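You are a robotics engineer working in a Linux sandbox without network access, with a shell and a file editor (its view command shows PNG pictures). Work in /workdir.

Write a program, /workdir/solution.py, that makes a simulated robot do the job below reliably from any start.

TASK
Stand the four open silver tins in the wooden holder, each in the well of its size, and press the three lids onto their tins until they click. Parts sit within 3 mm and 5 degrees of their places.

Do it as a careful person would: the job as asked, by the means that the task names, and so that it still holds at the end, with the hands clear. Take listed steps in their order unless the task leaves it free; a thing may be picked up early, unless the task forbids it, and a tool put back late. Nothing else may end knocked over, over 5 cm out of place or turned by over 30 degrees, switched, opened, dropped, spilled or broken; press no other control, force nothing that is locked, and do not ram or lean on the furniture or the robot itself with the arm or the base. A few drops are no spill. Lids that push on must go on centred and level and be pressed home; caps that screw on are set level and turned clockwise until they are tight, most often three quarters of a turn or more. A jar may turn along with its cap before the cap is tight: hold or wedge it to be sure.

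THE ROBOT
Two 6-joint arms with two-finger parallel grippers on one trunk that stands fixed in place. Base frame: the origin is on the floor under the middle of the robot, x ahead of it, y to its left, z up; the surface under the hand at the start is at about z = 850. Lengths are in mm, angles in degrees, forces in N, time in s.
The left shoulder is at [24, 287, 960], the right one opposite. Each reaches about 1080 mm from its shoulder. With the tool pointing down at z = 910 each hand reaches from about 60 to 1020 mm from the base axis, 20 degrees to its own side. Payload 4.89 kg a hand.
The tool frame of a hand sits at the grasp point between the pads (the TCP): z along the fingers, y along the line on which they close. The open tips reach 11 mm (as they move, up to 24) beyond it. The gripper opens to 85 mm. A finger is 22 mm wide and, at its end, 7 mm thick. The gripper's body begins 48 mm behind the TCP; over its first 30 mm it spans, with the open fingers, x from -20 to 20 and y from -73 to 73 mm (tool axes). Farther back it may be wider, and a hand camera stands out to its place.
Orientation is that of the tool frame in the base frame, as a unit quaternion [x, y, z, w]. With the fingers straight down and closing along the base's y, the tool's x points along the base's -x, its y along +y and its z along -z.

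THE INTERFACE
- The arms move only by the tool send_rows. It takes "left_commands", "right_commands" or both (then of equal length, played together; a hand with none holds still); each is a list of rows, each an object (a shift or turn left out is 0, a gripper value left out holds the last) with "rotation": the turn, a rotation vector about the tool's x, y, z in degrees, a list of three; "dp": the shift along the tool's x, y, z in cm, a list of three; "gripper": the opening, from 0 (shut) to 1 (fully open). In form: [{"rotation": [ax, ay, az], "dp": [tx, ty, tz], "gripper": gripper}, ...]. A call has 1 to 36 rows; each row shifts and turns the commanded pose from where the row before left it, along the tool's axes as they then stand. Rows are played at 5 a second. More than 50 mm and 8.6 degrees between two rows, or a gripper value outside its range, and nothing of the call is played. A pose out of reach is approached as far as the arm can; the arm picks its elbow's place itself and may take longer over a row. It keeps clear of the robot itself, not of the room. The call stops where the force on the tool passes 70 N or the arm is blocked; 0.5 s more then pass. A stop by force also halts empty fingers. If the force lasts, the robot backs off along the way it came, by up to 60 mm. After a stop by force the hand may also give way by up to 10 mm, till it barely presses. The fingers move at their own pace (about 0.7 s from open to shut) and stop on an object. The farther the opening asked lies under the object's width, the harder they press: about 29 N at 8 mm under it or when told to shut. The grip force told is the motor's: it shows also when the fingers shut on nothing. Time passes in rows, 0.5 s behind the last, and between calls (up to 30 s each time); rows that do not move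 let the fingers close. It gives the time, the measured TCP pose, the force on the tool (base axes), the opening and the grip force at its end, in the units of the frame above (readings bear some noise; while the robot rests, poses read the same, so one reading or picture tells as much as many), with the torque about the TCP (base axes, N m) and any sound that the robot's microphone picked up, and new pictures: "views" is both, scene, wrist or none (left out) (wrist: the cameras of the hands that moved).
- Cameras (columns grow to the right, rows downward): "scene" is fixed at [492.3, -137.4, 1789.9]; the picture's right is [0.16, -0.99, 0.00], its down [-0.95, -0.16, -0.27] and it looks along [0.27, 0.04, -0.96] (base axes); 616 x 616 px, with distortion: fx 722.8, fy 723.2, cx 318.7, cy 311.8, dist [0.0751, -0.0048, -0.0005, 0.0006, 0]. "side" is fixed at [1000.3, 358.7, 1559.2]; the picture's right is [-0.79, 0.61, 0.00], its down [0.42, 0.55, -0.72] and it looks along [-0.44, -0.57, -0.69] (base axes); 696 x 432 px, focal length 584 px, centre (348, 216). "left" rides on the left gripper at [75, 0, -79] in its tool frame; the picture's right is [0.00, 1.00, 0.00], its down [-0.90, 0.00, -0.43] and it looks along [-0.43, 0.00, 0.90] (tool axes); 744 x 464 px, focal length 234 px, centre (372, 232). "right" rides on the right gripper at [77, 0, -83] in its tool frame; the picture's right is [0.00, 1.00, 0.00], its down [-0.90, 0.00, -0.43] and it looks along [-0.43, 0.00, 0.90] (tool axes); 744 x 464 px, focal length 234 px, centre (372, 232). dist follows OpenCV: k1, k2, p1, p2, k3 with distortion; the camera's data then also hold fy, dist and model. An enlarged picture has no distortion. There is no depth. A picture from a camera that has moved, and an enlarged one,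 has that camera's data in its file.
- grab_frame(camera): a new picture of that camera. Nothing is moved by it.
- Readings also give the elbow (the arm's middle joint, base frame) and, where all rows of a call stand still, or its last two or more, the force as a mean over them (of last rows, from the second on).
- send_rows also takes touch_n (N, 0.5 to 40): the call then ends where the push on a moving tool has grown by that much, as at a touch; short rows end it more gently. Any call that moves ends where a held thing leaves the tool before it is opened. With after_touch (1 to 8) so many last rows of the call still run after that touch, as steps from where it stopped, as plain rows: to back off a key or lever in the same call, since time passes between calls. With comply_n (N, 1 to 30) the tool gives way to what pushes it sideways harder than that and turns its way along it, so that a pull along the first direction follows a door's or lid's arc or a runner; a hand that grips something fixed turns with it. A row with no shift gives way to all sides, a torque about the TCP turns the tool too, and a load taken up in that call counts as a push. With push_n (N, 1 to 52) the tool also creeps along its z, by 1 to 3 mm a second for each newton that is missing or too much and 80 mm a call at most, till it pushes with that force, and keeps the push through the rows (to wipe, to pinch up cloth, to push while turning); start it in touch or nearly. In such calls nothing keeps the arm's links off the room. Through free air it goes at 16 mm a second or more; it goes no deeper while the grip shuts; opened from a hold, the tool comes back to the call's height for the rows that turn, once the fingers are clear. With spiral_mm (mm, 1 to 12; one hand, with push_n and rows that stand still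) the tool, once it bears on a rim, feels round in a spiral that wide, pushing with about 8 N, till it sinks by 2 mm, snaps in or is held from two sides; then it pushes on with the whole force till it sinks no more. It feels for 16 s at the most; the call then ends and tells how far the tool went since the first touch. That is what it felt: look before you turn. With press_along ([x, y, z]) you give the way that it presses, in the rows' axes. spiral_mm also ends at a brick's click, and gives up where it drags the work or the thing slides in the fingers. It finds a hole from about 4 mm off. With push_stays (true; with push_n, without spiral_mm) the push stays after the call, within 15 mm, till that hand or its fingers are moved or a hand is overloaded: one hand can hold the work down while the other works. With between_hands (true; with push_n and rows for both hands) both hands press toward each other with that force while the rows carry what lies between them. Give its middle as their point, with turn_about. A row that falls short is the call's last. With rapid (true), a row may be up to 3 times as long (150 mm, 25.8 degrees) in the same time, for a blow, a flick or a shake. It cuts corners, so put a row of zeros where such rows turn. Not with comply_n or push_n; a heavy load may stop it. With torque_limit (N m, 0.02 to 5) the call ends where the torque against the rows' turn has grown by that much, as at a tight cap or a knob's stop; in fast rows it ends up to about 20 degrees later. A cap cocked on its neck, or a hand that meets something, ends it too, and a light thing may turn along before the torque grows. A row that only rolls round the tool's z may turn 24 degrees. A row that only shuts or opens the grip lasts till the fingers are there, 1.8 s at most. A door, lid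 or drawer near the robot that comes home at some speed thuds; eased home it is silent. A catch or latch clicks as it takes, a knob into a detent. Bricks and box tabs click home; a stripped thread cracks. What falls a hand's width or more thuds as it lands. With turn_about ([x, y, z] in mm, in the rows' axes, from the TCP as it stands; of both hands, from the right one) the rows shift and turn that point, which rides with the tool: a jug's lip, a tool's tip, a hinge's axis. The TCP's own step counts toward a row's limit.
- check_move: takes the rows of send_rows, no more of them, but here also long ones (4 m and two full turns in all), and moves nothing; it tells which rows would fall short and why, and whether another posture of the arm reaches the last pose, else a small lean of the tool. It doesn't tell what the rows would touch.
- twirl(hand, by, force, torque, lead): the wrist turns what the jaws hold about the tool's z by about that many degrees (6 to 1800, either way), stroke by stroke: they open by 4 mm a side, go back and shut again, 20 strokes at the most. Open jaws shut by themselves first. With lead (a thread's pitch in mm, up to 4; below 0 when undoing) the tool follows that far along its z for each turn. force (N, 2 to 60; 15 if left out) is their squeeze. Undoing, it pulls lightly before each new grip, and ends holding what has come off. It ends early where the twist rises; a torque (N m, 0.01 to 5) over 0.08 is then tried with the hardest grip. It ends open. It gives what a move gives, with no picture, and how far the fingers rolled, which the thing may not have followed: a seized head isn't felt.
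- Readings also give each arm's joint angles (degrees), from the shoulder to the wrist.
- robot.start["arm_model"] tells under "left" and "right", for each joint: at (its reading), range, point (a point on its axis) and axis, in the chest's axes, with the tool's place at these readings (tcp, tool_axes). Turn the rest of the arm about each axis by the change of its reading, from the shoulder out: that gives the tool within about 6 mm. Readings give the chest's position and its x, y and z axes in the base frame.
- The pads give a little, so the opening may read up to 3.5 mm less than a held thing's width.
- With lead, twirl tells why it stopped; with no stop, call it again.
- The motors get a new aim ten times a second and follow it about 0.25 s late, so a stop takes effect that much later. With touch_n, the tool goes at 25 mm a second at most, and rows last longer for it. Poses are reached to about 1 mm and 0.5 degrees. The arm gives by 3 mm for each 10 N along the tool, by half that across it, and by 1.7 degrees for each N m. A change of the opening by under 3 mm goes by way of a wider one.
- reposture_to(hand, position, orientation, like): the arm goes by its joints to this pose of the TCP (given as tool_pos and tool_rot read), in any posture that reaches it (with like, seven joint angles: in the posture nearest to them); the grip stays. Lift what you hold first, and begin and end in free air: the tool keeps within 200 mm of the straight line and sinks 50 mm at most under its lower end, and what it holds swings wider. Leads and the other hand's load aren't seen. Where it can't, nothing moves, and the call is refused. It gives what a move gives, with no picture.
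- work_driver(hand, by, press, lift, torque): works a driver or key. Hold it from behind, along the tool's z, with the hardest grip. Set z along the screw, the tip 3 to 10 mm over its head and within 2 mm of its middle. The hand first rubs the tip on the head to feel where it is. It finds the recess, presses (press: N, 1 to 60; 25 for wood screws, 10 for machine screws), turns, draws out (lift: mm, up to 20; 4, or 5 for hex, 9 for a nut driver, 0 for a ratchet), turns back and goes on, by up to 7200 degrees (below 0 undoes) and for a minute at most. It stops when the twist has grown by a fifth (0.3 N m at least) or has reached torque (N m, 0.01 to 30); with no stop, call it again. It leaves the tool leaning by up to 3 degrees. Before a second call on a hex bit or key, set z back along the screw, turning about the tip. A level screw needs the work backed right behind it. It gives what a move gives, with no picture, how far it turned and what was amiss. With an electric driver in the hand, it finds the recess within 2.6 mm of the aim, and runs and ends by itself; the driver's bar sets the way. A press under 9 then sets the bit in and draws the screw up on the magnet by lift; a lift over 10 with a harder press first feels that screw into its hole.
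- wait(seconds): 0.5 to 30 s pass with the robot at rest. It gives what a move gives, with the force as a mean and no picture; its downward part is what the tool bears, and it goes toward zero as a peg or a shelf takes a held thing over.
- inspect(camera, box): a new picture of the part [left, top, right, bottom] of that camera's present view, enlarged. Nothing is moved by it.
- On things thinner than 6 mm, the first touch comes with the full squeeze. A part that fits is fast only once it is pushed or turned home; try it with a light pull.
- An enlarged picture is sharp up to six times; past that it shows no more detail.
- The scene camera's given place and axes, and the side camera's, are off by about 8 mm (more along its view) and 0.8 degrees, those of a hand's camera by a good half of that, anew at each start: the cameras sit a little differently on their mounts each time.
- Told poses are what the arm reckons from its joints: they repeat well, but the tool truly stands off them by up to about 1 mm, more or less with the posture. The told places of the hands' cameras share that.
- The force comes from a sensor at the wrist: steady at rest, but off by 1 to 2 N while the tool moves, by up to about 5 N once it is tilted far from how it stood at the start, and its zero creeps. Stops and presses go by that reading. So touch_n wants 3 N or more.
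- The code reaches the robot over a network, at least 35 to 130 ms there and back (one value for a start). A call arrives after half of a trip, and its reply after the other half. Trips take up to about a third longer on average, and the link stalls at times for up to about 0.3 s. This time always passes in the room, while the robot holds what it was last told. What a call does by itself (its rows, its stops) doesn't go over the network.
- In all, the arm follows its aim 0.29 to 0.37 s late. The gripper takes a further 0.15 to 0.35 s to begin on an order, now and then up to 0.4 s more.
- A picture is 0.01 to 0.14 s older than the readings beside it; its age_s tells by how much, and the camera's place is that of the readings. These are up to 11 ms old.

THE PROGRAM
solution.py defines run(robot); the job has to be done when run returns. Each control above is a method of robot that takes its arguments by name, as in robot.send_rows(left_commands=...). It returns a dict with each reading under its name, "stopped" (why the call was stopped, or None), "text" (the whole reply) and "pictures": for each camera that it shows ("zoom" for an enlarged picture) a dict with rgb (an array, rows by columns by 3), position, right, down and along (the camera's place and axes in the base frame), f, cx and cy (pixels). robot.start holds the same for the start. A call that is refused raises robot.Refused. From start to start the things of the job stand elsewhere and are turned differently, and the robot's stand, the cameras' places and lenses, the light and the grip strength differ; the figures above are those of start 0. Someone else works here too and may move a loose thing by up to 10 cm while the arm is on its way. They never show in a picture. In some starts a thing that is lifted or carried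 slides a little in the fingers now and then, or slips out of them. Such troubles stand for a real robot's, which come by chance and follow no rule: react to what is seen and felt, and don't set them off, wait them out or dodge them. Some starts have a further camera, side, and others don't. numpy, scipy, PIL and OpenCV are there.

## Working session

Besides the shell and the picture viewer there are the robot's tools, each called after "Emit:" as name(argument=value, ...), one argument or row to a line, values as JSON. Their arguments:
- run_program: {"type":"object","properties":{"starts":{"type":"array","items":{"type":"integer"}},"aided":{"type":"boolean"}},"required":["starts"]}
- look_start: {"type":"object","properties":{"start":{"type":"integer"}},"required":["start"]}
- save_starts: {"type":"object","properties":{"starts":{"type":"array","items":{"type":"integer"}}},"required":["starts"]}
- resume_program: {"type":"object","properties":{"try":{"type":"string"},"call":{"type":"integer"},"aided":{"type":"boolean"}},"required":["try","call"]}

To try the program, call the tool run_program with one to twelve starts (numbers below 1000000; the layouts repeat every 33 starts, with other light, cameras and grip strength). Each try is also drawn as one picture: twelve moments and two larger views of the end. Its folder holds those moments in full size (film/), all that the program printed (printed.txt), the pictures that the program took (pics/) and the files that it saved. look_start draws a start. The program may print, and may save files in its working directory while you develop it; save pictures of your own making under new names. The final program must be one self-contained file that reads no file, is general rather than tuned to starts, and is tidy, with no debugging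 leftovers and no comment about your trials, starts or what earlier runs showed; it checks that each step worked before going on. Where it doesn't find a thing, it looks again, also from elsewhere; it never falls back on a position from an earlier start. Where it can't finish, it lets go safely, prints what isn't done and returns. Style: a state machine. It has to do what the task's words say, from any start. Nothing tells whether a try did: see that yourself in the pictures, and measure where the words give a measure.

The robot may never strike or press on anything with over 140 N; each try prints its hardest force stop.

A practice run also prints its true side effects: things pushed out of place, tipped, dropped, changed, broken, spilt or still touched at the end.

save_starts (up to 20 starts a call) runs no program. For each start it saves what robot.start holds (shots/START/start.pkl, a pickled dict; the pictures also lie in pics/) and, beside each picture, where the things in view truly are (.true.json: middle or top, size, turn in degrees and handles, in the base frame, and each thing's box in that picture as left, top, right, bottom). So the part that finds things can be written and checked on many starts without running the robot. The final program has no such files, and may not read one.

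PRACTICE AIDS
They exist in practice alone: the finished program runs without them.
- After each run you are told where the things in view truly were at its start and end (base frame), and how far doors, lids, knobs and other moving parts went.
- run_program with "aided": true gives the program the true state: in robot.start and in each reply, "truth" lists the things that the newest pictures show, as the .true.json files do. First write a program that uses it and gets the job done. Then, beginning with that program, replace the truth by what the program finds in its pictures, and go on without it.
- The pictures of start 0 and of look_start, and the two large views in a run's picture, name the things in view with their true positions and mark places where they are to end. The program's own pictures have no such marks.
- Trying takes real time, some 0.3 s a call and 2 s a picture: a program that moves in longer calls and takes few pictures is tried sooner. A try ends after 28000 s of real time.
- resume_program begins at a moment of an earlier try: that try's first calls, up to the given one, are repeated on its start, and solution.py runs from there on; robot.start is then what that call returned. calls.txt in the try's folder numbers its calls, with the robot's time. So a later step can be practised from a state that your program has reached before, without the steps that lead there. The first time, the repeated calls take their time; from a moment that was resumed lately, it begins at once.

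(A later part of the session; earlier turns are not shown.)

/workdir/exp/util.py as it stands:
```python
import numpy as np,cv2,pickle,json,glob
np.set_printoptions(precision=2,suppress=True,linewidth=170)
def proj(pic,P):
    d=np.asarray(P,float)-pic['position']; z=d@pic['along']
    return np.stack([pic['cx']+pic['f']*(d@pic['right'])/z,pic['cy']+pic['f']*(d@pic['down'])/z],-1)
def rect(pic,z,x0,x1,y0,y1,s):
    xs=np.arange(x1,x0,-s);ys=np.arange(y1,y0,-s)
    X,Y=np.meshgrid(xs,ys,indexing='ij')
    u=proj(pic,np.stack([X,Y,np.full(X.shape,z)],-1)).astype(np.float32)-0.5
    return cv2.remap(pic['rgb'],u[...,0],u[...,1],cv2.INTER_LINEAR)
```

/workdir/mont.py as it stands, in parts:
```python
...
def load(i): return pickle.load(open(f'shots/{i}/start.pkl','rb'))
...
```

Emit:
run_program(
  starts=[0,9,14,17,22,15],
  aided=true,
)

```text
start 0: the program ran to its end; ended at 115 s after 97 calls; force stops 0; side effects: none; picture: runs/006_start0/film.png
truly, at the start (base frame, mm): tiny silver tin middle [720.0, -320.0, 866.0], turned -80.0 degrees; small silver tin middle [909.0, -203.0, 873.0], turned -95.0 degrees; silver disc tin middle [806.0, -186.0, 871.0], turned 37.0 degrees; large silver tin middle [869.0, -288.0, 874.0], turned -28.0 degrees; tiny silver lid middle [740.0, -105.0, 855.0], turned -90.0 degrees; small silver lid middle [743.0, -39.0, 855.0], turned -75.0 degrees; large silver lid middle [746.0, 45.0, 855.0], turned -108.0 degrees; glass bowl middle [768.0, -410.0, 890.0], turned -95.0 degrees; small binder clip lever middle [771.0, -420.0, 879.0], turned to -0.0 degrees (shut 0.0, open 160.0); small binder clip lever middle [771.0, -420.0, 876.0], turned to -0.0 degrees (shut 0.0, open 160.0); small binder clip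 jaw middle [767.0, -414.0, 874.0], turned to -0.0 degrees (shut 0.0, open 38.0); small binder clip middle [766.0, -414.0, 872.0], turned -115.0 degrees; small binder clip jaw middle [787.0, -425.0, 879.0], turned to -0.0 degrees (shut 0.0, open 38.0); small binder clip middle [787.0, -425.0, 877.0], turned 71.0 degrees; pick-up magnet middle [740.0, 120.0, 872.0], turned -90.0 degrees; kitchen scale tare button middle [764.0, 195.0, 869.0], slid to -0.0 (shut 0.0, open 2.0)
truly, at the end (base frame, mm): tiny silver tin middle [720.0, -320.0, 866.0], turned -80.0 degrees; small silver tin middle [909.0, -203.0, 873.0], turned -95.0 degrees; silver disc tin middle [806.0, -186.0, 871.0], turned 37.0 degrees; large silver tin middle [869.0, -288.0, 874.0], turned -28.0 degrees; tiny silver lid middle [740.0, -105.0, 855.0], turned -90.0 degrees; small silver lid middle [743.0, -39.0, 855.0], turned -75.0 degrees; large silver lid middle [746.0, 45.0, 855.0], turned -108.0 degrees; kitchen scale tare button middle [764.0, 195.0, 869.0], slid to -0.0 (shut 0.0, open 2.0); pick-up magnet middle [740.0, 120.0, 872.0], turned -90.0 degrees; glass bowl middle [768.0, -410.0, 890.0], turned -95.0 degrees; small binder clip jaw middle [767.0, -414.0, 874.0], turned to -0.0 degrees (shut 0.0, open 38.0); small binder clip middle [766.0, -414.0, 872.0], turned -115.0 degrees; small binder clip lever middle [771.0, -420.0, 879.0], turned to -0.0 degrees (shut 0.0, open 160.0); small binder clip lever middle [771.0, -420.0, 876.0], turned to -0.0 degrees (shut 0.0, open 160.0); cell tester spring contact middle [736.0, 455.0, 869.0], slid to -0.0 (shut 0.0, open 1.0); cell tester test button middle [790.0, 394.0, 876.0], slid to -0.0 (shut 0.0, open 5.0)
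truly, parts that move: small binder clip lever turns from 0 (shut) to 160 (open) degrees: -0 at the start, -0 to -0 on the way, -0 at the end; small binder clip lever turns from 0 (shut) to 160 (open) degrees: -0 at the start, -0 to -0 on the way, -0 at the end; small binder clip jaw turns from 0 (shut) to 38 (open) degrees: -0 at the start, -0 to -0 on the way, -0 at the end; small binder clip jaw turns from 0 (shut) to 38 (open) degrees: -0 at the start, -0 to -0 on the way, -0 at the end; kitchen scale tare button slides from 0 (shut) to 2 (open) mm: -0 at the start, -0 to -0 on the way, -0 at the end; small binder clip jaw turns from 0 (shut) to 38 (open) degrees: -0 at the start, -0 to -0 on the way, -0 at the end; blue binder clip lever turns from 0 (shut) to 160 (open) degrees: -0 at the start, -0 to -0 on the way, -0 at the end; blue binder clip jaw turns from 0 (shut) to 38 (open) degrees: -0 at the start, -0 to -0 on the way, -0 at the end
grip 85 w 85.0 f 0.1 t 7.1 F [0.3, 1.1, -0.2] []
grip 42 w 42.3 f 0.0 t 9.3 F [0.6, 1.2, -0.4] []
grip 8 w 6.6 f 0.0 t 11.2 F [0.3, 1.2, -0.4] []
grip 85 w 85.0 f 0.1 t 65.7 F [0.4, -0.3, -0.6] []
grip 42 w 42.3 f 0.0 t 67.7 F [0.3, -0.1, -0.6] []
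grip 8 w 8.8 f 0.2 t 69.7 F [0.1, -0.6, -0.4] []

start 9: the program ran to its end; ended at 121 s after 97 calls; force stops 0; side effects: none; picture: runs/006_start9/film.png
truly, at the start (base frame, mm): tiny silver tin middle [725.0, -258.0, 863.0], turned 94.0 degrees; small silver tin middle [930.0, -137.0, 873.0], turned 78.0 degrees; silver disc tin middle [842.0, -157.0, 871.0], turned 93.0 degrees; large silver tin middle [901.0, -246.0, 874.0], turned -108.0 degrees; tiny silver lid middle [717.0, -61.0, 855.0], turned -95.0 degrees; small silver lid middle [759.0, 8.0, 855.0], turned -104.0 degrees; large silver lid middle [727.0, 104.0, 855.0], turned -82.0 degrees; glass bowl middle [799.0, -384.0, 890.0], turned -90.0 degrees; small binder clip jaw middle [798.0, -389.0, 874.0], turned to -0.0 degrees (shut 0.0, open 38.0); pick-up magnet middle [740.0, 170.0, 872.0], turned -90.0 degrees; small binder clip lever middle [802.0, -394.0, 879.0], turned to -0.0 degrees (shut 0.0, open 160.0); small binder clip middle [798.0, -388.0, 872.0], turned -109.0 degrees; small binder clip lever middle [802.0, -393.0, 876.0], turned to -0.0 degrees (shut 0.0, open 160.0)
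truly, at the end (base frame, mm): tiny silver tin middle [725.0, -258.0, 863.0], turned 94.0 degrees; small silver tin middle [930.0, -137.0, 873.0], turned 78.0 degrees; silver disc tin middle [842.0, -157.0, 871.0], turned 93.0 degrees; large silver tin middle [901.0, -246.0, 874.0], turned -108.0 degrees; tiny silver lid middle [717.0, -61.0, 855.0], turned -95.0 degrees; small silver lid middle [759.0, 8.0, 855.0], turned -104.0 degrees; large silver lid middle [727.0, 104.0, 855.0], turned -82.0 degrees; pick-up magnet middle [740.0, 170.0, 872.0], turned -90.0 degrees; kitchen scale tare button middle [764.0, 245.0, 869.0], slid to -0.0 (shut 0.0, open 2.0); glass bowl middle [799.0, -384.0, 890.0], turned -90.0 degrees; small binder clip jaw middle [798.0, -389.0, 874.0], turned to -0.0 degrees (shut 0.0, open 38.0); small binder clip middle [798.0, -388.0, 872.0], turned -109.0 degrees; small binder clip lever middle [802.0, -394.0, 879.0], turned to -0.0 degrees (shut 0.0, open 160.0); small binder clip lever middle [802.0, -393.0, 876.0], turned to -0.0 degrees (shut 0.0, open 160.0); small binder clip jaw middle [819.0, -397.0, 879.0], turned to -0.0 degrees (shut 0.0, open 38.0); cell tester test button middle [790.0, 444.0, 876.0], slid to -0.0 (shut 0.0, open 5.0)
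truly, parts that move: small binder clip jaw turns from 0 (shut) to 38 (open) degrees: -0 at the start, -0 to -0 on the way, -0 at the end; small binder clip lever turns from 0 (shut) to 160 (open) degrees: -0 at the start, -0 to -0 on the way, -0 at the end; small binder clip lever turns from 0 (shut) to 160 (open) degrees: -0 at the start, -0 to -0 on the way, -0 at the end; small binder clip jaw turns from 0 (shut) to 38 (open) degrees: -0 at the start, -0 to -0 on the way, -0 at the end; small binder clip jaw turns from 0 (shut) to 38 (open) degrees: -0 at the start, -0 to -0 on the way, -0 at the end; kitchen scale tare button slides from 0 (shut) to 2 (open) mm: -0 at the start, -0 to -0 on the way, -0 at the end; cell tester test button slides from 0 (shut) to 5 (open) mm: -0 at the start, -0 to -0 on the way, -0 at the end; small binder clip lever turns from 0 (shut) to 160 (open) degrees: -0 at the start, -0 to -0 on the way, -0 at the end
grip 85 w 85.3 f 0.1 t 7.1 F [0.2, -0.2, 0.3] []
grip 42 w 42.0 f 0.0 t 9.2 F [0.2, -0.2, 0.6] []
grip 8 w 8.4 f 0.0 t 11.5 F [0.1, -0.1, 0.5] []
grip 85 w 85.3 f 0.0 t 68.8 F [0.2, 0.4, -0.6] []
grip 42 w 42.0 f 0.0 t 70.9 F [0.2, 0.3, -0.5] []
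grip 8 w 8.0 f 0.0 t 73.0 F [0.2, 0.6, -0.4] []

start 14: the program ran to its end; ended at 123 s after 97 calls; force stops 0; side effects: none; picture: runs/006_start14/film.png
truly, at the start (base frame, mm): tiny silver tin middle [703.0, -49.0, 873.0], turned 109.0 degrees; small silver tin middle [849.0, -37.0, 873.0], turned -3.0 degrees; silver disc tin middle [787.0, -73.0, 871.0], turned -95.0 degrees; large silver tin middle [844.0, -227.0, 874.0], turned 119.0 degrees; tiny silver lid middle [666.0, 57.0, 855.0], turned -99.0 degrees; small silver lid middle [751.0, 269.0, 855.0], turned -35.0 degrees; large silver lid middle [688.0, 191.0, 855.0], turned -89.0 degrees; glass bowl middle [732.0, -275.0, 890.0], turned -95.0 degrees; pick-up magnet middle [690.0, 270.0, 872.0], turned -90.0 degrees; small binder clip jaw middle [731.0, -279.0, 874.0], turned to -0.0 degrees (shut 0.0, open 38.0); small binder clip lever middle [735.0, -285.0, 879.0], turned to -0.0 degrees (shut 0.0, open 160.0); small binder clip middle [730.0, -279.0, 872.0], turned -114.0 degrees; small binder clip lever middle [735.0, -285.0, 876.0], turned to -0.0 degrees (shut 0.0, open 160.0); kitchen scale tare button middle [714.0, 345.0, 869.0], slid to -0.0 (shut 0.0, open 2.0); small binder clip jaw middle [751.0, -290.0, 879.0], turned to -0.0 degrees (shut 0.0, open 38.0); small binder clip middle [751.0, -290.0, 877.0], turned 72.0 degrees
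truly, at the end (base frame, mm): tiny silver tin middle [703.0, -49.0, 873.0], turned 109.0 degrees; small silver tin middle [849.0, -37.0, 873.0], turned -3.0 degrees; silver disc tin middle [787.0, -73.0, 871.0], turned -95.0 degrees; large silver tin middle [844.0, -227.0, 874.0], turned 119.0 degrees; tiny silver lid middle [666.0, 57.0, 855.0], turned -99.0 degrees; small silver lid middle [751.0, 269.0, 855.0], turned -35.0 degrees; large silver lid middle [688.0, 191.0, 855.0], turned -89.0 degrees; pick-up magnet middle [690.0, 270.0, 872.0], turned -90.0 degrees; glass bowl middle [732.0, -275.0, 890.0], turned -95.0 degrees; small binder clip lever middle [735.0, -285.0, 879.0], turned to -0.0 degrees (shut 0.0, open 160.0); small binder clip jaw middle [731.0, -279.0, 874.0], turned to -0.0 degrees (shut 0.0, open 38.0); small binder clip middle [730.0, -279.0, 872.0], turned -114.0 degrees; small binder clip lever middle [735.0, -285.0, 876.0], turned to -0.0 degrees (shut 0.0, open 160.0); kitchen scale tare button middle [714.0, 345.0, 869.0], slid to -0.0 (shut 0.0, open 2.0); small binder clip jaw middle [751.0, -290.0, 879.0], turned to -0.0 degrees (shut 0.0, open 38.0); small binder clip middle [751.0, -290.0, 877.0], turned 72.0 degrees
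truly, parts that move: small binder clip jaw turns from 0 (shut) to 38 (open) degrees: -0 at the start, -0 to -0 on the way, -0 at the end; small binder clip lever turns from 0 (shut) to 160 (open) degrees: -0 at the start, -0 to -0 on the way, -0 at the end; small binder clip lever turns from 0 (shut) to 160 (open) degrees: -0 at the start, -0 to -0 on the way, -0 at the end; kitchen scale tare button slides from 0 (shut) to 2 (open) mm: -0 at the start, -0 to -0 on the way, -0 at the end; small binder clip jaw turns from 0 (shut) to 38 (open) degrees: -0 at the start, -0 to -0 on the way, -0 at the end; small binder clip lever turns from 0 (shut) to 160 (open) degrees: -0 at the start, -0 to -0 on the way, -0 at the end; blue binder clip lever turns from 0 (shut) to 160 (open) degrees: -0 at the start, -0 to -0 on the way, -0 at the end; blue binder clip jaw turns from 0 (shut) to 38 (open) degrees: -0 at the start, -0 to -0 on the way, -0 at the end
grip 85 w 85.2 f 0.1 t 6.9 F [0.2, -0.3, 0.1] []
grip 42 w 42.5 f 0.0 t 9.0 F [-0.2, -0.6, 0.3] []
grip 8 w 8.5 f 0.1 t 11.1 F [0.2, -0.4, 0.2] []
grip 85 w 85.2 f 0.1 t 69.6 F [-0.5, 0.6, -0.4] []
grip 42 w 42.5 f 0.1 t 71.8 F [-0.7, 0.3, -0.3] []
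grip 8 w 8.8 f 0.0 t 73.8 F [-0.5, 0.4, -0.5] []

start 17: the program ran to its end; ended at 117 s after 97 calls; force stops 0; side effects: none; picture: runs/006_start17/film.png
truly, at the start (base frame, mm): tiny silver tin middle [674.0, -142.0, 863.0], turned -85.0 degrees; small silver tin middle [852.0, -18.0, 873.0], turned 83.0 degrees; silver disc tin middle [787.0, -28.0, 871.0], turned -90.0 degrees; large silver tin middle [835.0, -115.0, 874.0], turned -90.0 degrees; tiny silver lid middle [687.0, 100.0, 855.0], turned -109.0 degrees; small silver lid middle [700.0, 164.0, 855.0], turned -151.0 degrees; large silver lid middle [689.0, 245.0, 855.0], turned -124.0 degrees; pick-up magnet middle [690.0, 320.0, 872.0], turned -90.0 degrees; kitchen scale tare button middle [714.0, 395.0, 869.0], slid to -0.0 (shut 0.0, open 2.0); glass bowl middle [749.0, -234.0, 890.0], turned -90.0 degrees; small binder clip jaw middle [748.0, -239.0, 874.0], turned to -0.0 degrees (shut 0.0, open 38.0); small binder clip lever middle [752.0, -244.0, 879.0], turned to -0.0 degrees (shut 0.0, open 160.0); small binder clip middle [748.0, -239.0, 872.0], turned -109.0 degrees; small binder clip lever middle [752.0, -244.0, 876.0], turned to -0.0 degrees (shut 0.0, open 160.0); small binder clip jaw middle [769.0, -248.0, 879.0], turned to -0.0 degrees (shut 0.0, open 38.0); small binder clip middle [769.0, -248.0, 877.0], turned 77.0 degrees
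truly, at the end (base frame, mm): tiny silver tin middle [674.0, -142.0, 863.0], turned -85.0 degrees; small silver tin middle [852.0, -18.0, 873.0], turned 83.0 degrees; silver disc tin middle [787.0, -28.0, 871.0], turned -90.0 degrees; large silver tin middle [835.0, -115.0, 874.0], turned -90.0 degrees; tiny silver lid middle [687.0, 100.0, 855.0], turned -109.0 degrees; small silver lid middle [700.0, 164.0, 855.0], turned -151.0 degrees; large silver lid middle [689.0, 245.0, 855.0], turned -124.0 degrees; pick-up magnet middle [690.0, 320.0, 872.0], turned -90.0 degrees; glass bowl middle [749.0, -234.0, 890.0], turned -90.0 degrees; small binder clip lever middle [752.0, -244.0, 879.0], turned to -0.0 degrees (shut 0.0, open 160.0); small binder clip jaw middle [748.0, -239.0, 874.0], turned to -0.0 degrees (shut 0.0, open 38.0); small binder clip middle [748.0, -239.0, 872.0], turned -109.0 degrees; small binder clip lever middle [752.0, -244.0, 876.0], turned to -0.0 degrees (shut 0.0, open 160.0); kitchen scale tare button middle [714.0, 395.0, 869.0], slid to -0.0 (shut 0.0, open 2.0); small binder clip jaw middle [769.0, -248.0, 879.0], turned to -0.0 degrees (shut 0.0, open 38.0); small binder clip middle [769.0, -248.0, 877.0], turned 77.0 degrees
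truly, parts that move: kitchen scale tare button slides from 0 (shut) to 2 (open) mm: -0 at the start, -0 to -0 on the way, -0 at the end; small binder clip jaw turns from 0 (shut) to 38 (open) degrees: -0 at the start, -0 to -0 on the way, -0 at the end; small binder clip lever turns from 0 (shut) to 160 (open) degrees: -0 at the start, -0 to -0 on the way, -0 at the end; small binder clip lever turns from 0 (shut) to 160 (open) degrees: -0 at the start, -0 to -0 on the way, -0 at the end; small binder clip jaw turns from 0 (shut) to 38 (open) degrees: -0 at the start, -0 to -0 on the way, -0 at the end; small binder clip lever turns from 0 (shut) to 160 (open) degrees: -0 at the start, -0 to -0 on the way, -0 at the end; blue binder clip jaw turns from 0 (shut) to 38 (open) degrees: -0 at the start, -0 to -0 on the way, -0 at the end; small binder clip jaw turns from 0 (shut) to 38 (open) degrees: -0 at the start, -0 to -0 on the way, -0 at the end
grip 85 w 85.1 f 0.0 t 6.4 F [-0.4, 1.1, -0.1] []
grip 42 w 42.6 f 0.1 t 8.4 F [-0.3, 1.0, -0.4] []
grip 8 w 7.2 f 0.0 t 10.5 F [0.1, 0.7, -0.5] []
grip 85 w 85.1 f 0.0 t 67.0 F [-0.2, 0.2, 0.3] []
grip 42 w 42.2 f 0.0 t 69.0 F [0.2, 0.2, 0.3] []
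grip 8 w 8.4 f 0.0 t 71.1 F [-0.1, 0.3, 0.4] []

start 22: the program ran to its end; ended at 115 s after 97 calls; force stops 0; side effects: none; picture: runs/006_start22/film.png
truly, at the start (base frame, mm): tiny silver tin middle [757.0, -220.0, 873.0], turned 1.0 degrees; small silver tin middle [857.0, -163.0, 873.0], turned -92.0 degrees; silver disc tin middle [774.0, -174.0, 871.0], turned -92.0 degrees; large silver tin middle [819.0, -262.0, 874.0], turned -92.0 degrees; tiny silver lid middle [684.0, -51.0, 855.0], turned -78.0 degrees; small silver lid middle [670.0, 39.0, 855.0], turned 80.0 degrees; large silver lid middle [695.0, 105.0, 855.0], turned -90.0 degrees; glass bowl middle [729.0, -378.0, 890.0], turned -92.0 degrees; small binder clip jaw middle [728.0, -383.0, 874.0], turned to -0.0 degrees (shut 0.0, open 38.0); small binder clip middle [728.0, -383.0, 872.0], turned -111.0 degrees; small binder clip lever middle [732.0, -388.0, 879.0], turned to -0.0 degrees (shut 0.0, open 160.0); small binder clip lever middle [732.0, -388.0, 876.0], turned to -0.0 degrees (shut 0.0, open 160.0); small binder clip jaw middle [748.0, -392.0, 879.0], turned to -0.0 degrees (shut 0.0, open 38.0); pick-up magnet middle [690.0, 170.0, 872.0], turned -90.0 degrees; kitchen scale tare button middle [714.0, 245.0, 869.0], slid to -0.0 (shut 0.0, open 2.0); plywood base board middle [853.0, -243.0, 856.0], turned -87.0 degrees
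truly, at the end (base frame, mm): tiny silver tin middle [757.0, -220.0, 873.0], turned 1.0 degrees; small silver tin middle [857.0, -163.0, 873.0], turned -92.0 degrees; silver disc tin middle [774.0, -174.0, 871.0], turned -92.0 degrees; large silver tin middle [819.0, -262.0, 874.0], turned -92.0 degrees; tiny silver lid middle [684.0, -51.0, 855.0], turned -78.0 degrees; small silver lid middle [670.0, 39.0, 855.0], turned 80.0 degrees; large silver lid middle [695.0, 105.0, 855.0], turned -90.0 degrees; pick-up magnet middle [690.0, 170.0, 872.0], turned -90.0 degrees; kitchen scale tare button middle [714.0, 245.0, 869.0], slid to -0.0 (shut 0.0, open 2.0); glass bowl middle [729.0, -378.0, 890.0], turned -92.0 degrees; small binder clip jaw middle [728.0, -383.0, 874.0], turned to -0.0 degrees (shut 0.0, open 38.0); small binder clip middle [728.0, -383.0, 872.0], turned -111.0 degrees; small binder clip lever middle [732.0, -388.0, 879.0], turned to -0.0 degrees (shut 0.0, open 160.0); small binder clip lever middle [732.0, -388.0, 876.0], turned to -0.0 degrees (shut 0.0, open 160.0); small binder clip jaw middle [748.0, -392.0, 879.0], turned to -0.0 degrees (shut 0.0, open 38.0); cell tester test button middle [740.0, 444.0, 876.0], slid to -0.0 (shut 0.0, open 5.0)
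truly, parts that move: small binder clip jaw turns from 0 (shut) to 38 (open) degrees: -0 at the start, -0 to -0 on the way, -0 at the end; small binder clip lever turns from 0 (shut) to 160 (open) degrees: -0 at the start, -0 to -0 on the way, -0 at the end; small binder clip lever turns from 0 (shut) to 160 (open) degrees: -0 at the start, -0 to -0 on the way, -0 at the end; small binder clip jaw turns from 0 (shut) to 38 (open) degrees: -0 at the start, -0 to -0 on the way, -0 at the end; kitchen scale tare button slides from 0 (shut) to 2 (open) mm: -0 at the start, -0 to -0 on the way, -0 at the end; cell tester test button slides from 0 (shut) to 5 (open) mm: -0 at the start, -0 to -0 on the way, -0 at the end; cell tester spring contact slides from 0 (shut) to 1 (open) mm: -0 at the start, -0 to -0 on the way, -0 at the end; blue binder clip lever turns from 0 (shut) to 160 (open) degrees: -0 at the start, -0 to -0 on the way, -0 at the end
grip 85 w 85.3 f 0.0 t 6.7 F [0.1, -0.2, 0.3] []
grip 42 w 41.5 f 0.1 t 8.7 F [0.2, -0.2, 0.1] []
grip 8 w 7.5 f 0.1 t 10.5 F [0.1, 0.1, 0.1] []
grip 85 w 85.3 f 0.0 t 65.1 F [0.2, 0.1, 0.0] []
grip 42 w 42.5 f 0.1 t 67.2 F [-0.1, 0.0, 0.0] []
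grip 8 w 8.8 f 0.0 t 69.2 F [0.4, 0.0, 0.1] []

start 15: the program ran to its end; ended at 111 s after 97 calls; force stops 0; side effects: none; picture: runs/006_start15/film.png
truly, at the start (base frame, mm): tiny silver tin middle [752.0, -277.0, 873.0], turned 86.0 degrees; small silver tin middle [920.0, -215.0, 873.0], turned -90.0 degrees; silver disc tin middle [837.0, -228.0, 871.0], turned -90.0 degrees; large silver tin middle [920.0, -363.0, 874.0], turned -5.0 degrees; tiny silver lid middle [730.0, -100.0, 855.0], turned -87.0 degrees; small silver lid middle [819.0, 113.0, 855.0], turned 127.0 degrees; large silver lid middle [756.0, 30.0, 855.0], turned -89.0 degrees; pick-up magnet middle [740.0, 120.0, 872.0], turned -90.0 degrees; kitchen scale tare button middle [764.0, 195.0, 869.0], slid to -0.0 (shut 0.0, open 2.0); cell tester test button middle [790.0, 394.0, 876.0], slid to -0.0 (shut 0.0, open 5.0); kitchen scale middle [850.0, 250.0, 859.0], turned -90.0 degrees; cell tester spring contact middle [736.0, 455.0, 869.0], slid to -0.0 (shut 0.0, open 1.0); cell tester middle [769.0, 425.0, 862.0], turned -90.0 degrees; glass bowl middle [799.0, -434.0, 890.0], turned -90.0 degrees; small binder clip jaw middle [798.0, -439.0, 874.0], turned to -0.0 degrees (shut 0.0, open 38.0)
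truly, at the end (base frame, mm): tiny silver tin middle [752.0, -277.0, 873.0], turned 86.0 degrees; small silver tin middle [920.0, -215.0, 873.0], turned -90.0 degrees; silver disc tin middle [837.0, -228.0, 871.0], turned -90.0 degrees; large silver tin middle [920.0, -363.0, 874.0], turned -5.0 degrees; tiny silver lid middle [730.0, -100.0, 855.0], turned -87.0 degrees; small silver lid middle [819.0, 113.0, 855.0], turned 127.0 degrees; large silver lid middle [756.0, 30.0, 855.0], turned -89.0 degrees; kitchen scale tare button middle [764.0, 195.0, 869.0], slid to -0.0 (shut 0.0, open 2.0); pick-up magnet middle [740.0, 120.0, 872.0], turned -90.0 degrees; cell tester spring contact middle [736.0, 455.0, 869.0], slid to -0.0 (shut 0.0, open 1.0); cell tester test button middle [790.0, 394.0, 876.0], slid to -0.0 (shut 0.0, open 5.0); cell tester middle [769.0, 425.0, 862.0], turned -90.0 degrees; glass bowl middle [799.0, -434.0, 890.0], turned -90.0 degrees; small binder clip jaw middle [798.0, -439.0, 874.0], turned to -0.0 degrees (shut 0.0, open 38.0); small binder clip lever middle [802.0, -444.0, 879.0], turned to -0.0 degrees (shut 0.0, open 160.0); kitchen scale middle [850.0, 250.0, 859.0], turned -90.0 degrees
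truly, parts that move: kitchen scale tare button slides from 0 (shut) to 2 (open) mm: -0 at the start, -0 to -0 on the way, -0 at the end; cell tester test button slides from 0 (shut) to 5 (open) mm: -0 at the start, -0 to -0 on the way, -0 at the end; cell tester spring contact slides from 0 (shut) to 1 (open) mm: -0 at the start, -0 to -0 on the way, -0 at the end; small binder clip jaw turns from 0 (shut) to 38 (open) degrees: -0 at the start, -0 to -0 on the way, -0 at the end; small binder clip jaw turns from 0 (shut) to 38 (open) degrees: -0 at the start, -0 to -0 on the way, -0 at the end; small binder clip lever turns from 0 (shut) to 160 (open) degrees: -0 at the start, -0 to -0 on the way, -0 at the end; small binder clip jaw turns from 0 (shut) to 38 (open) degrees: -0 at the start, -0 to -0 on the way, -0 at the end; blue binder clip lever turns from 0 (shut) to 160 (open) degrees: -0 at the start, -0 to -0 on the way, -0 at the end
grip 85 w 85.2 f 0.1 t 6.4 F [-0.1, -0.1, -0.1] []
grip 42 w 41.9 f 0.0 t 8.3 F [-0.1, -0.1, 0.0] []
grip 8 w 7.8 f 0.1 t 10.1 F [-0.3, 0.0, 0.0] []
grip 85 w 85.2 f 0.1 t 63.4 F [0.0, -0.3, -0.1] []
grip 42 w 42.5 f 0.1 t 65.4 F [0.3, -0.6, -0.3] []
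grip 8 w 8.4 f 0.1 t 67.1 F [0.2, -0.7, -0.3] []
```

```bash
cd /workdir
python3 - <<'E'
import sys; sys.path.insert(0,'exp')
from util import *
L=pickle.load(open('runs/006_start0/log.pkl','rb'));M=pickle.load(open('runs/006_start22/log.pkl','rb'))
g=lambda L,t,h:[l['pic']['rgb'] for l in L if l['tag']==t and l['hand']==h][0]
ims=[g(L,'finger85','right'),g(L,'finger42','right'),g(L,'finger8','right'),g(M,'finger42','left'),g(L,'survey0','right'),g(L,'survey0','left')]
cv2.imwrite('pics/a.png',np.vstack([np.hstack(ims[:2]),np.hstack(ims[2:4]),np.hstack(ims[4:])])[...,::-1])
E
```

```text
(no output)
```

View /workdir/pics/a.png

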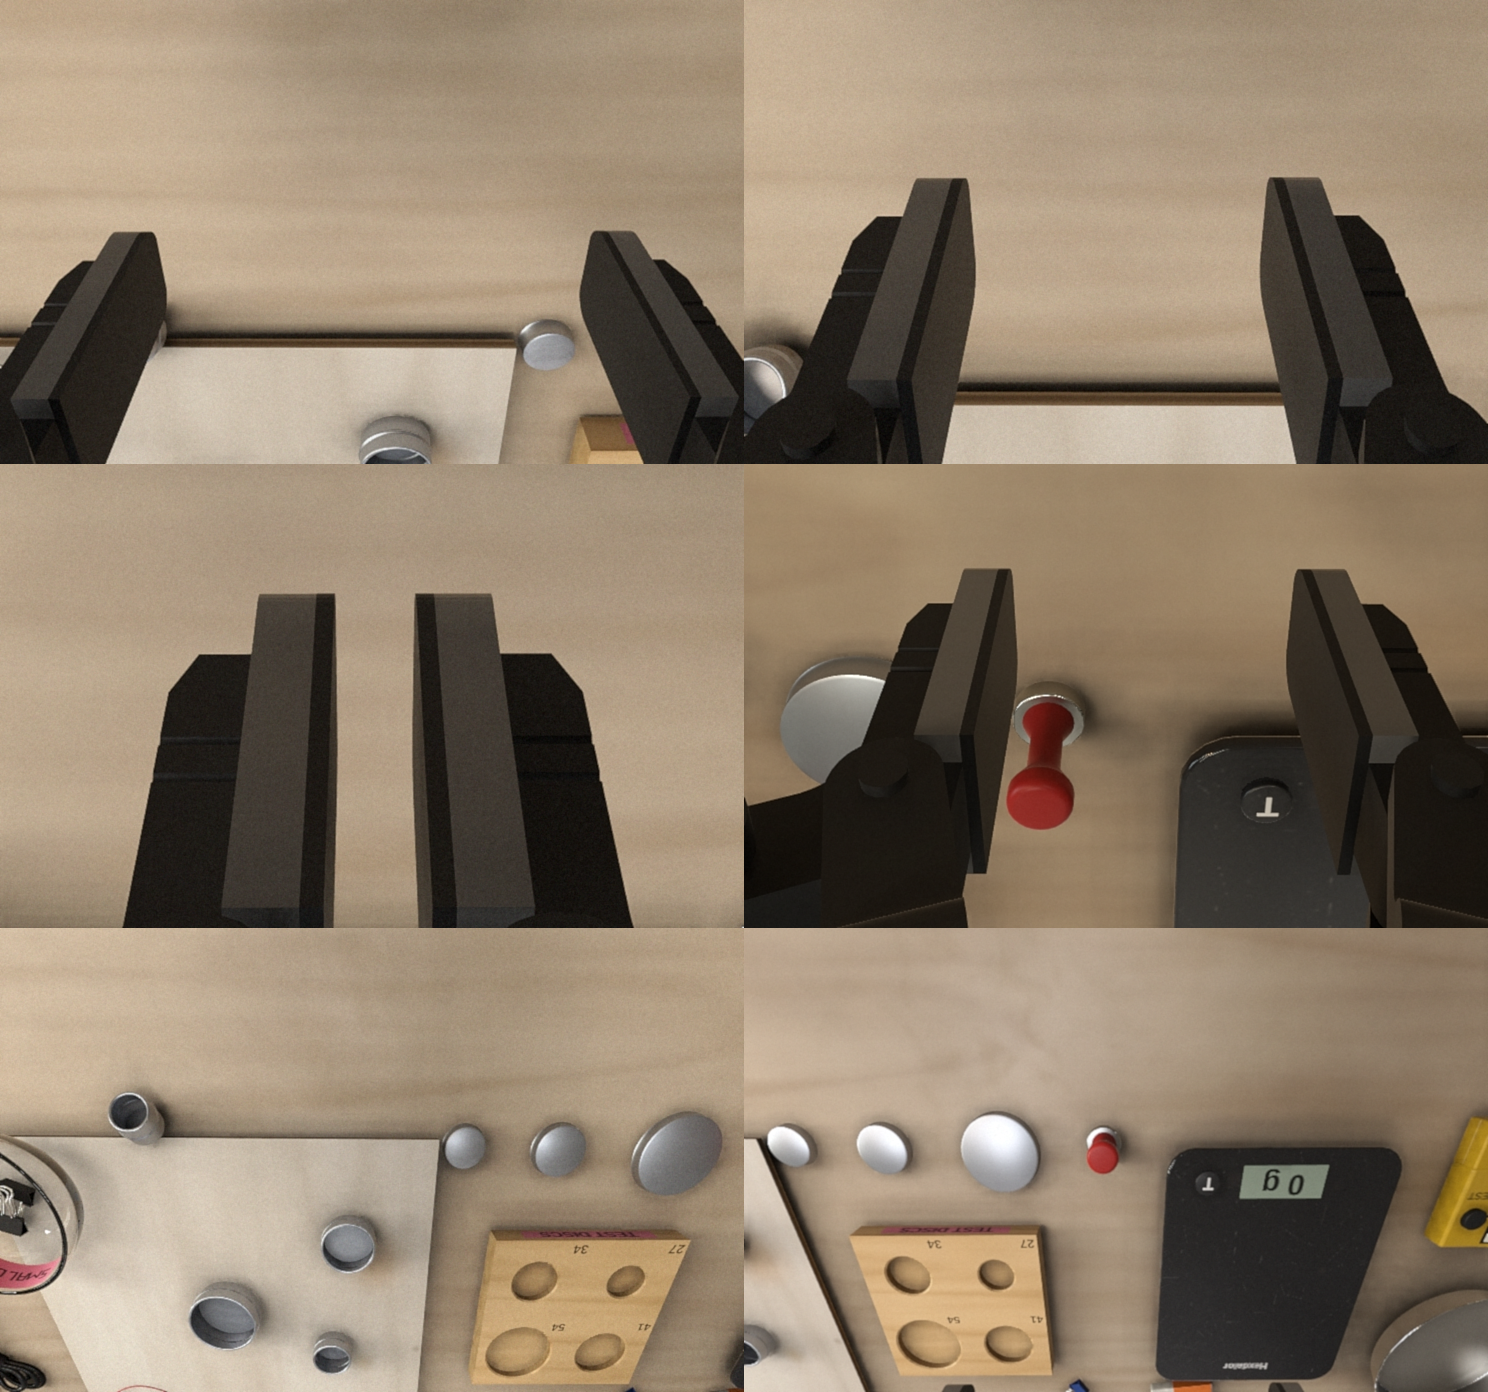

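```bash
cd /workdir; cat >> exp/util.py <<'E'
def logs(pat='runs/006_start*'):
    return {int(d.split('start')[1]):pickle.load(open(d+'/log.pkl','rb')) for d in sorted(glob.glob(pat))}
def get(L,t,h=None): return [l for l in L if l['tag']==t and (h is None or l['hand']==h)]
def sheet(ims,cols,name='pics/a.png',scale=1):
    ims=[i if i.ndim==3 else np.dstack([i]*3) for i in ims]
    if scale!=1: ims=[cv2.resize(i,None,fx=scale,fy=scale,interpolation=cv2.INTER_AREA) for i in ims]
    while len(ims)%cols: ims.append(np.zeros_like(ims[0]))
    cv2.imwrite(name,np.vstack([np.hstack(ims[i:i+cols]) for i in range(0,len(ims),cols)])[...,::-1])
E
python3 - <<'E'
import sys; sys.path.insert(0,'exp')
from util import *
A=logs(); ims=[]
for s,L in A.items():
    for t in ['survey1','tiny silver tin 135','small silver lid 65','large silver tin 65']:
        l=get(L,t)[0]; f=cv2.GaussianBlur(l['pic']['rgb'].astype(np.float32),(0,0),1)+8
        g=np.log(f[...,2]/f[...,0])
        ref=cv2.GaussianBlur(get(L,'finger8',l['hand'])[0]['pic']['rgb'][:100].astype(np.float32),(0,0),1)+8
        t0=np.median(np.log(ref[...,2]/ref[...,0]))
        if t=='survey1':print(s,t0)
        ims.append(cv2.applyColorMap(np.clip((g-t0+0.3)/0.9*255,0,255).astype(np.uint8),cv2.COLORMAP_TURBO)[...,::-1])
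sheet(ims,4,scale=.5)
E
```

```text
0 -0.2718868
14 -0.32654837
15 -0.43224847
17 -0.26341483
22 -0.36254936
9 -0.36646244
```

View /workdir/pics/a.png

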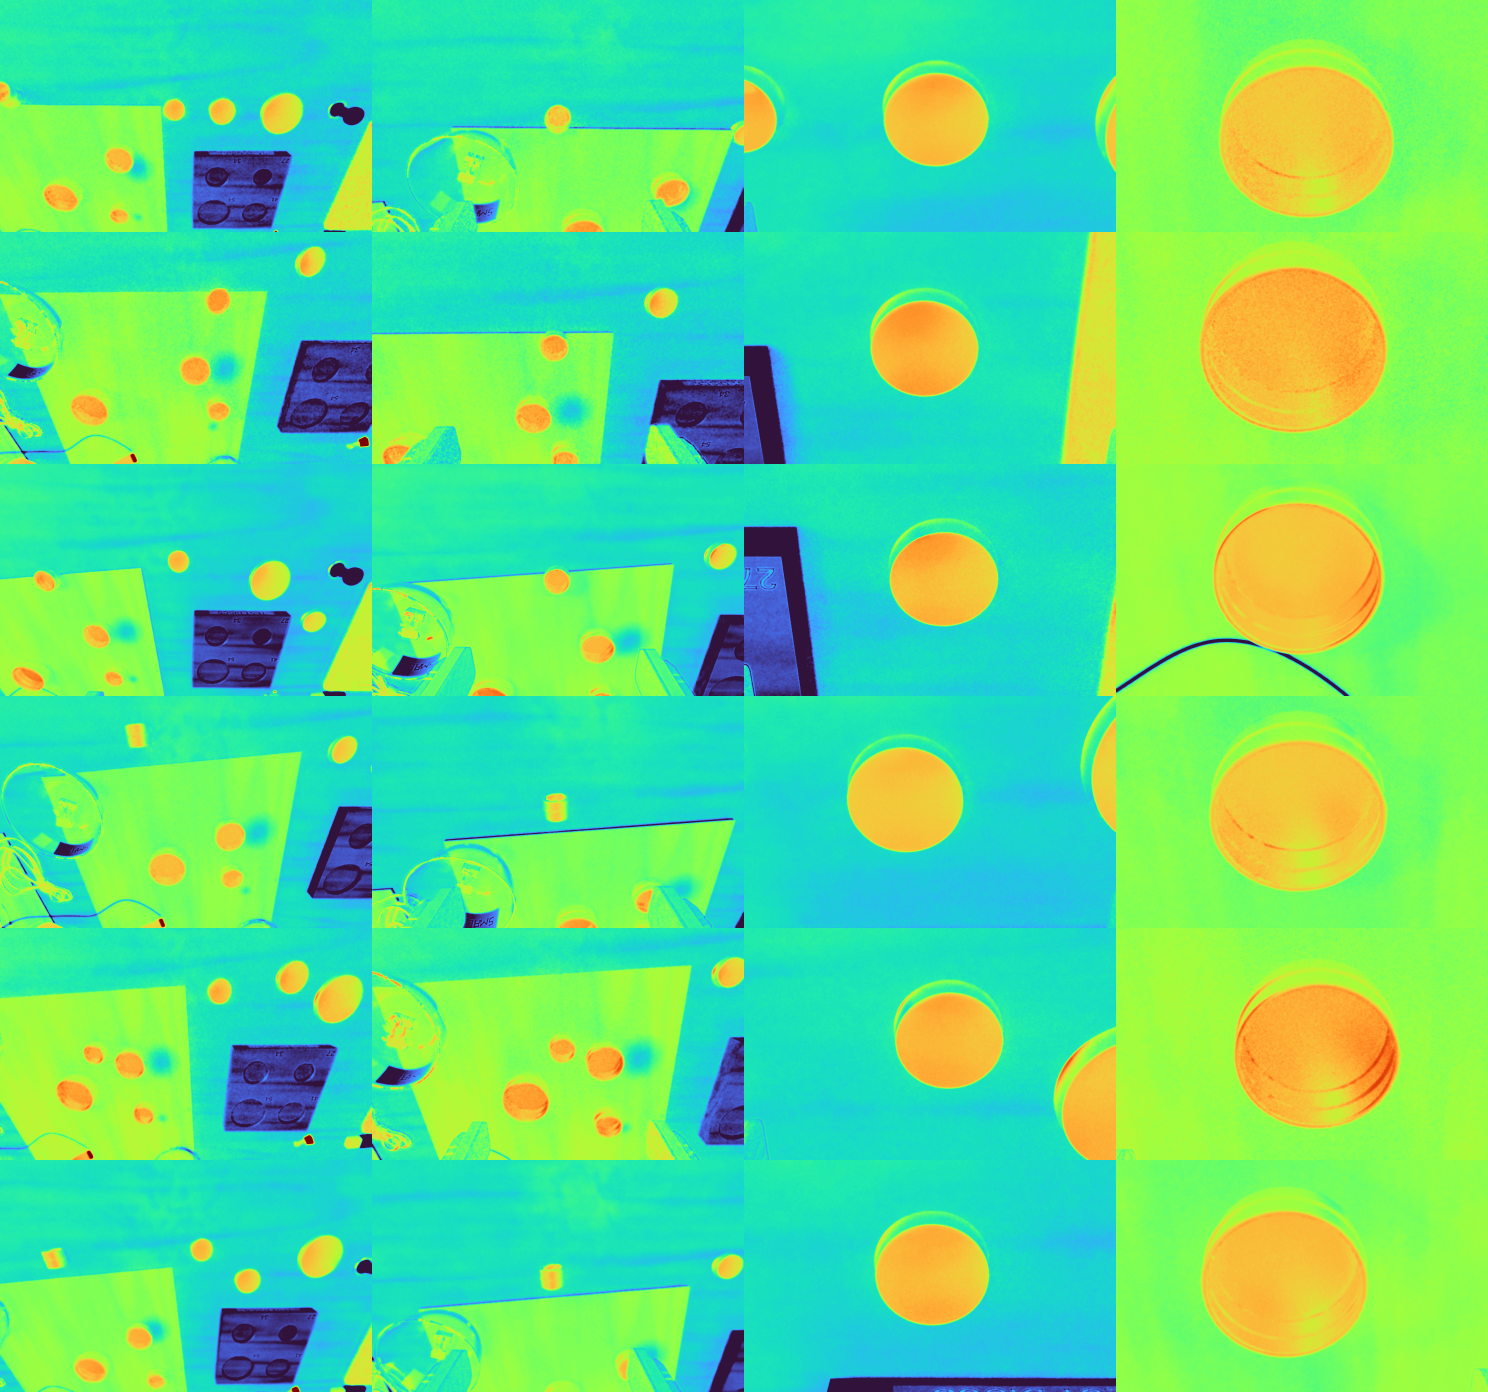

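```bash
cd /workdir; cat > exp/ba.py <<'E'
import sys; sys.path.insert(0,'exp')
from util import *
from scipy.optimize import least_squares
from scipy.spatial.transform import Rotation as Rot
from scipy.ndimage import map_coordinates, gaussian_filter1d
def chroma(rgb):
    f=cv2.GaussianBlur(rgb.astype(np.float32),(0,0),1)+8
    return np.log(f[...,2]/f[...,0])
def trace(pic,g,c,r,span):
    a=np.linspace(0,2*np.pi,72,endpoint=False); d=np.stack([np.cos(a),np.sin(a),0*a],1)
    t=np.linspace(-span,span,81)
    P=c+d[:,None]*(r+t)[None,:,None]; u=proj(pic,P)
    pr=map_coordinates(g,[u[...,1]-.5,u[...,0]-.5],order=1,cval=np.nan)
    gr=-gaussian_filter1d(pr,max(1,.25/(t[1]-t[0])),axis=1,order=1)
    ok=np.isfinite(gr).all(1); gr=np.nan_to_num(gr)
    k=np.clip(gr.argmax(1),1,79); i=np.arange(72)
    a_,b,c_=gr[i,k-1],gr[i,k],gr[i,k+1]; tt=t[k]+(t[1]-t[0])*np.clip(.5*(a_-c_)/(a_-2*b+c_-1e-9),-1,1)
    return (c+d*(r+tt)[:,None])[ok]
def cfit(P,c,r):
    f=lambda v:np.hypot(P[:,0]-v[0],P[:,1]-v[1])-v[2]
    s=least_squares(f,[c[0],c[1],r],loss='cauchy',f_scale=.3)
    return np.array([s.x[0],s.x[1],c[2]]),s.x[2],np.abs(f(s.x))
def camR(p): return np.stack([p['right'],p['down'],p['along']],1)
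def calib(L,h):
    obs=[]
    for l in L:
        if l['hand']!=h or l['tag']!='ba': continue
        n='tiny silver lid' if h=='right' else 'large silver lid'
        t=l['truth'][n]; c=np.array(t['centre'])+[0,0,5]; r=t['size'][0]/2; p=l['pic']; g=chroma(p['rgb'])
        c0=c.copy()
        for span in (10,4,1.5):
            P=trace(p,g,c,r,span); c,r,e=cfit(P,c,r)
        P=P[e<.4]; d=(P-p['position'])@camR(p); d/=np.linalg.norm(d,axis=1)[:,None]
        obs.append((p,d,c,r))
    def res(v,split=False):
        out=[]
        for p,d,_,_ in obs:
            R=camR(p); o=p['position']+R@v[:3]; D=d@(R@Rot.from_rotvec(v[3:6]/100).as_matrix()).T
            Q=o+D*((v[8]-o[2])/D[:,2])[:,None]
            out.append(np.hypot(Q[:,0]-v[6],Q[:,1]-v[7])-v[9])
        return out if split else np.concatenate(out)
    s=least_squares(res,[0]*6+list(c0)+[r])
    return s.x,[np.sqrt(np.mean(e**2)) for e in res(s.x,True)],c0,[len(o[1]) for o in obs]
if __name__=='__main__':
    A=logs(); C={}
    for s,L in A.items():
        for h in ('right','left'):
            v,e,c0,n=calib(L,h); C[s,h]=v[:6]
            print(s,h,'dt',v[:3],'dR deg',np.degrees(v[3:6]/100),'lid err',v[6:9]-c0,'r %.2f'%v[9],'rms',np.array(e),n)
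    pickle.dump(C,open('exp/ba.pkl','wb'))
E
python3 exp/ba.py
```

```text
0 right dt [11.86  9.54 59.33] dR deg [ 7.01 -5.77 13.99] lid err [ 0.7  -0.59 -4.68] r 10.21 rms [0.9  1.08 1.   2.49 0.3  0.67] [34, 72, 72, 36, 72, 72]
0 left dt [ -0.82  -1.25 -15.83] dR deg [ 0.35 -0.21  0.19] lid err [-0.14 -0.03  0.11] r 27.41 rms [0.12 0.12 0.13 0.12 0.13 0.11] [72, 70, 72, 72, 72, 69]
14 right dt [-1.2  -1.9  16.98] dR deg [-0.04  1.35 -1.68] lid err [ 0.87  0.77 -1.85] r 13.58 rms [0.09 0.07 0.11 0.12 0.12 0.1 ] [71, 72, 72, 72, 69, 69]
14 left dt [-1.47 -0.59 -3.96] dR deg [-0.07  1.12 -2.26] lid err [-0.51 -1.29 -0.06] r 26.94 rms [0.13 0.12 0.12 0.18 0.16 0.1 ] [70, 72, 72, 72, 72, 69]
15 right dt [-1.5  -0.49 -1.48] dR deg [-0.05  0.74 -2.16] lid err [ 0.65 -2.16 -0.91] r 13.76 rms [0.08 0.12 0.12 0.08 0.11 0.08] [72, 72, 72, 72, 72, 72]
15 left dt [-6.45 -0.59 -2.61] dR deg [-0.04  1.04 -1.71] lid err [-0.62  1.03  0.09] r 27.32 rms [0.15 0.13 0.14 0.14 0.14 0.09] [72, 72, 72, 72, 72, 72]
17 right dt [-0.88 -1.36 13.46] dR deg [ 0.23  0.59 -0.3 ] lid err [-1.05 -0.21 -0.7 ] r 13.77 rms [0.12 0.1  0.09 0.07 0.07 0.06] [72, 72, 72, 72, 72, 72]
17 left dt [6.72 3.43 7.37] dR deg [ 0.15 -0.    0.01] lid err [ 0.3  -0.48 -1.15] r 27.23 rms [0.14 0.09 0.08 0.08 0.09 0.08] [72, 72, 72, 72, 72, 72]
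22 right dt [-4.9  -5.06 -4.64] dR deg [ 0.29  0.13 -0.16] lid err [ 0.44  1.24 -1.95] r 13.71 rms [0.14 0.12 0.13 0.1  0.12 0.13] [72, 72, 72, 72, 67, 72]
22 left dt [-6.9   0.28 -6.33] dR deg [-0.16  0.33 -0.8 ] lid err [ 0.03 -0.79  0.18] r 27.34 rms [0.1  0.13 0.11 0.07 0.11 0.08] [71, 71, 72, 72, 72, 69]
9 right dt [ 4.93 -1.17 -2.43] dR deg [0.71 0.07 0.96] lid err [-0.26  1.09 -0.56] r 13.52 rms [0.12 0.13 0.17 0.14 0.12 0.13] [70, 72, 72, 72, 68, 68]
9 left dt [-1.81 -0.17  4.59] dR deg [-0.2   0.53 -0.65] lid err [ 0.74 -0.39  0.42] r 27.01 rms [0.14 0.09 0.12 0.06 0.08 0.09] [70, 66, 72, 72, 72, 69]
```

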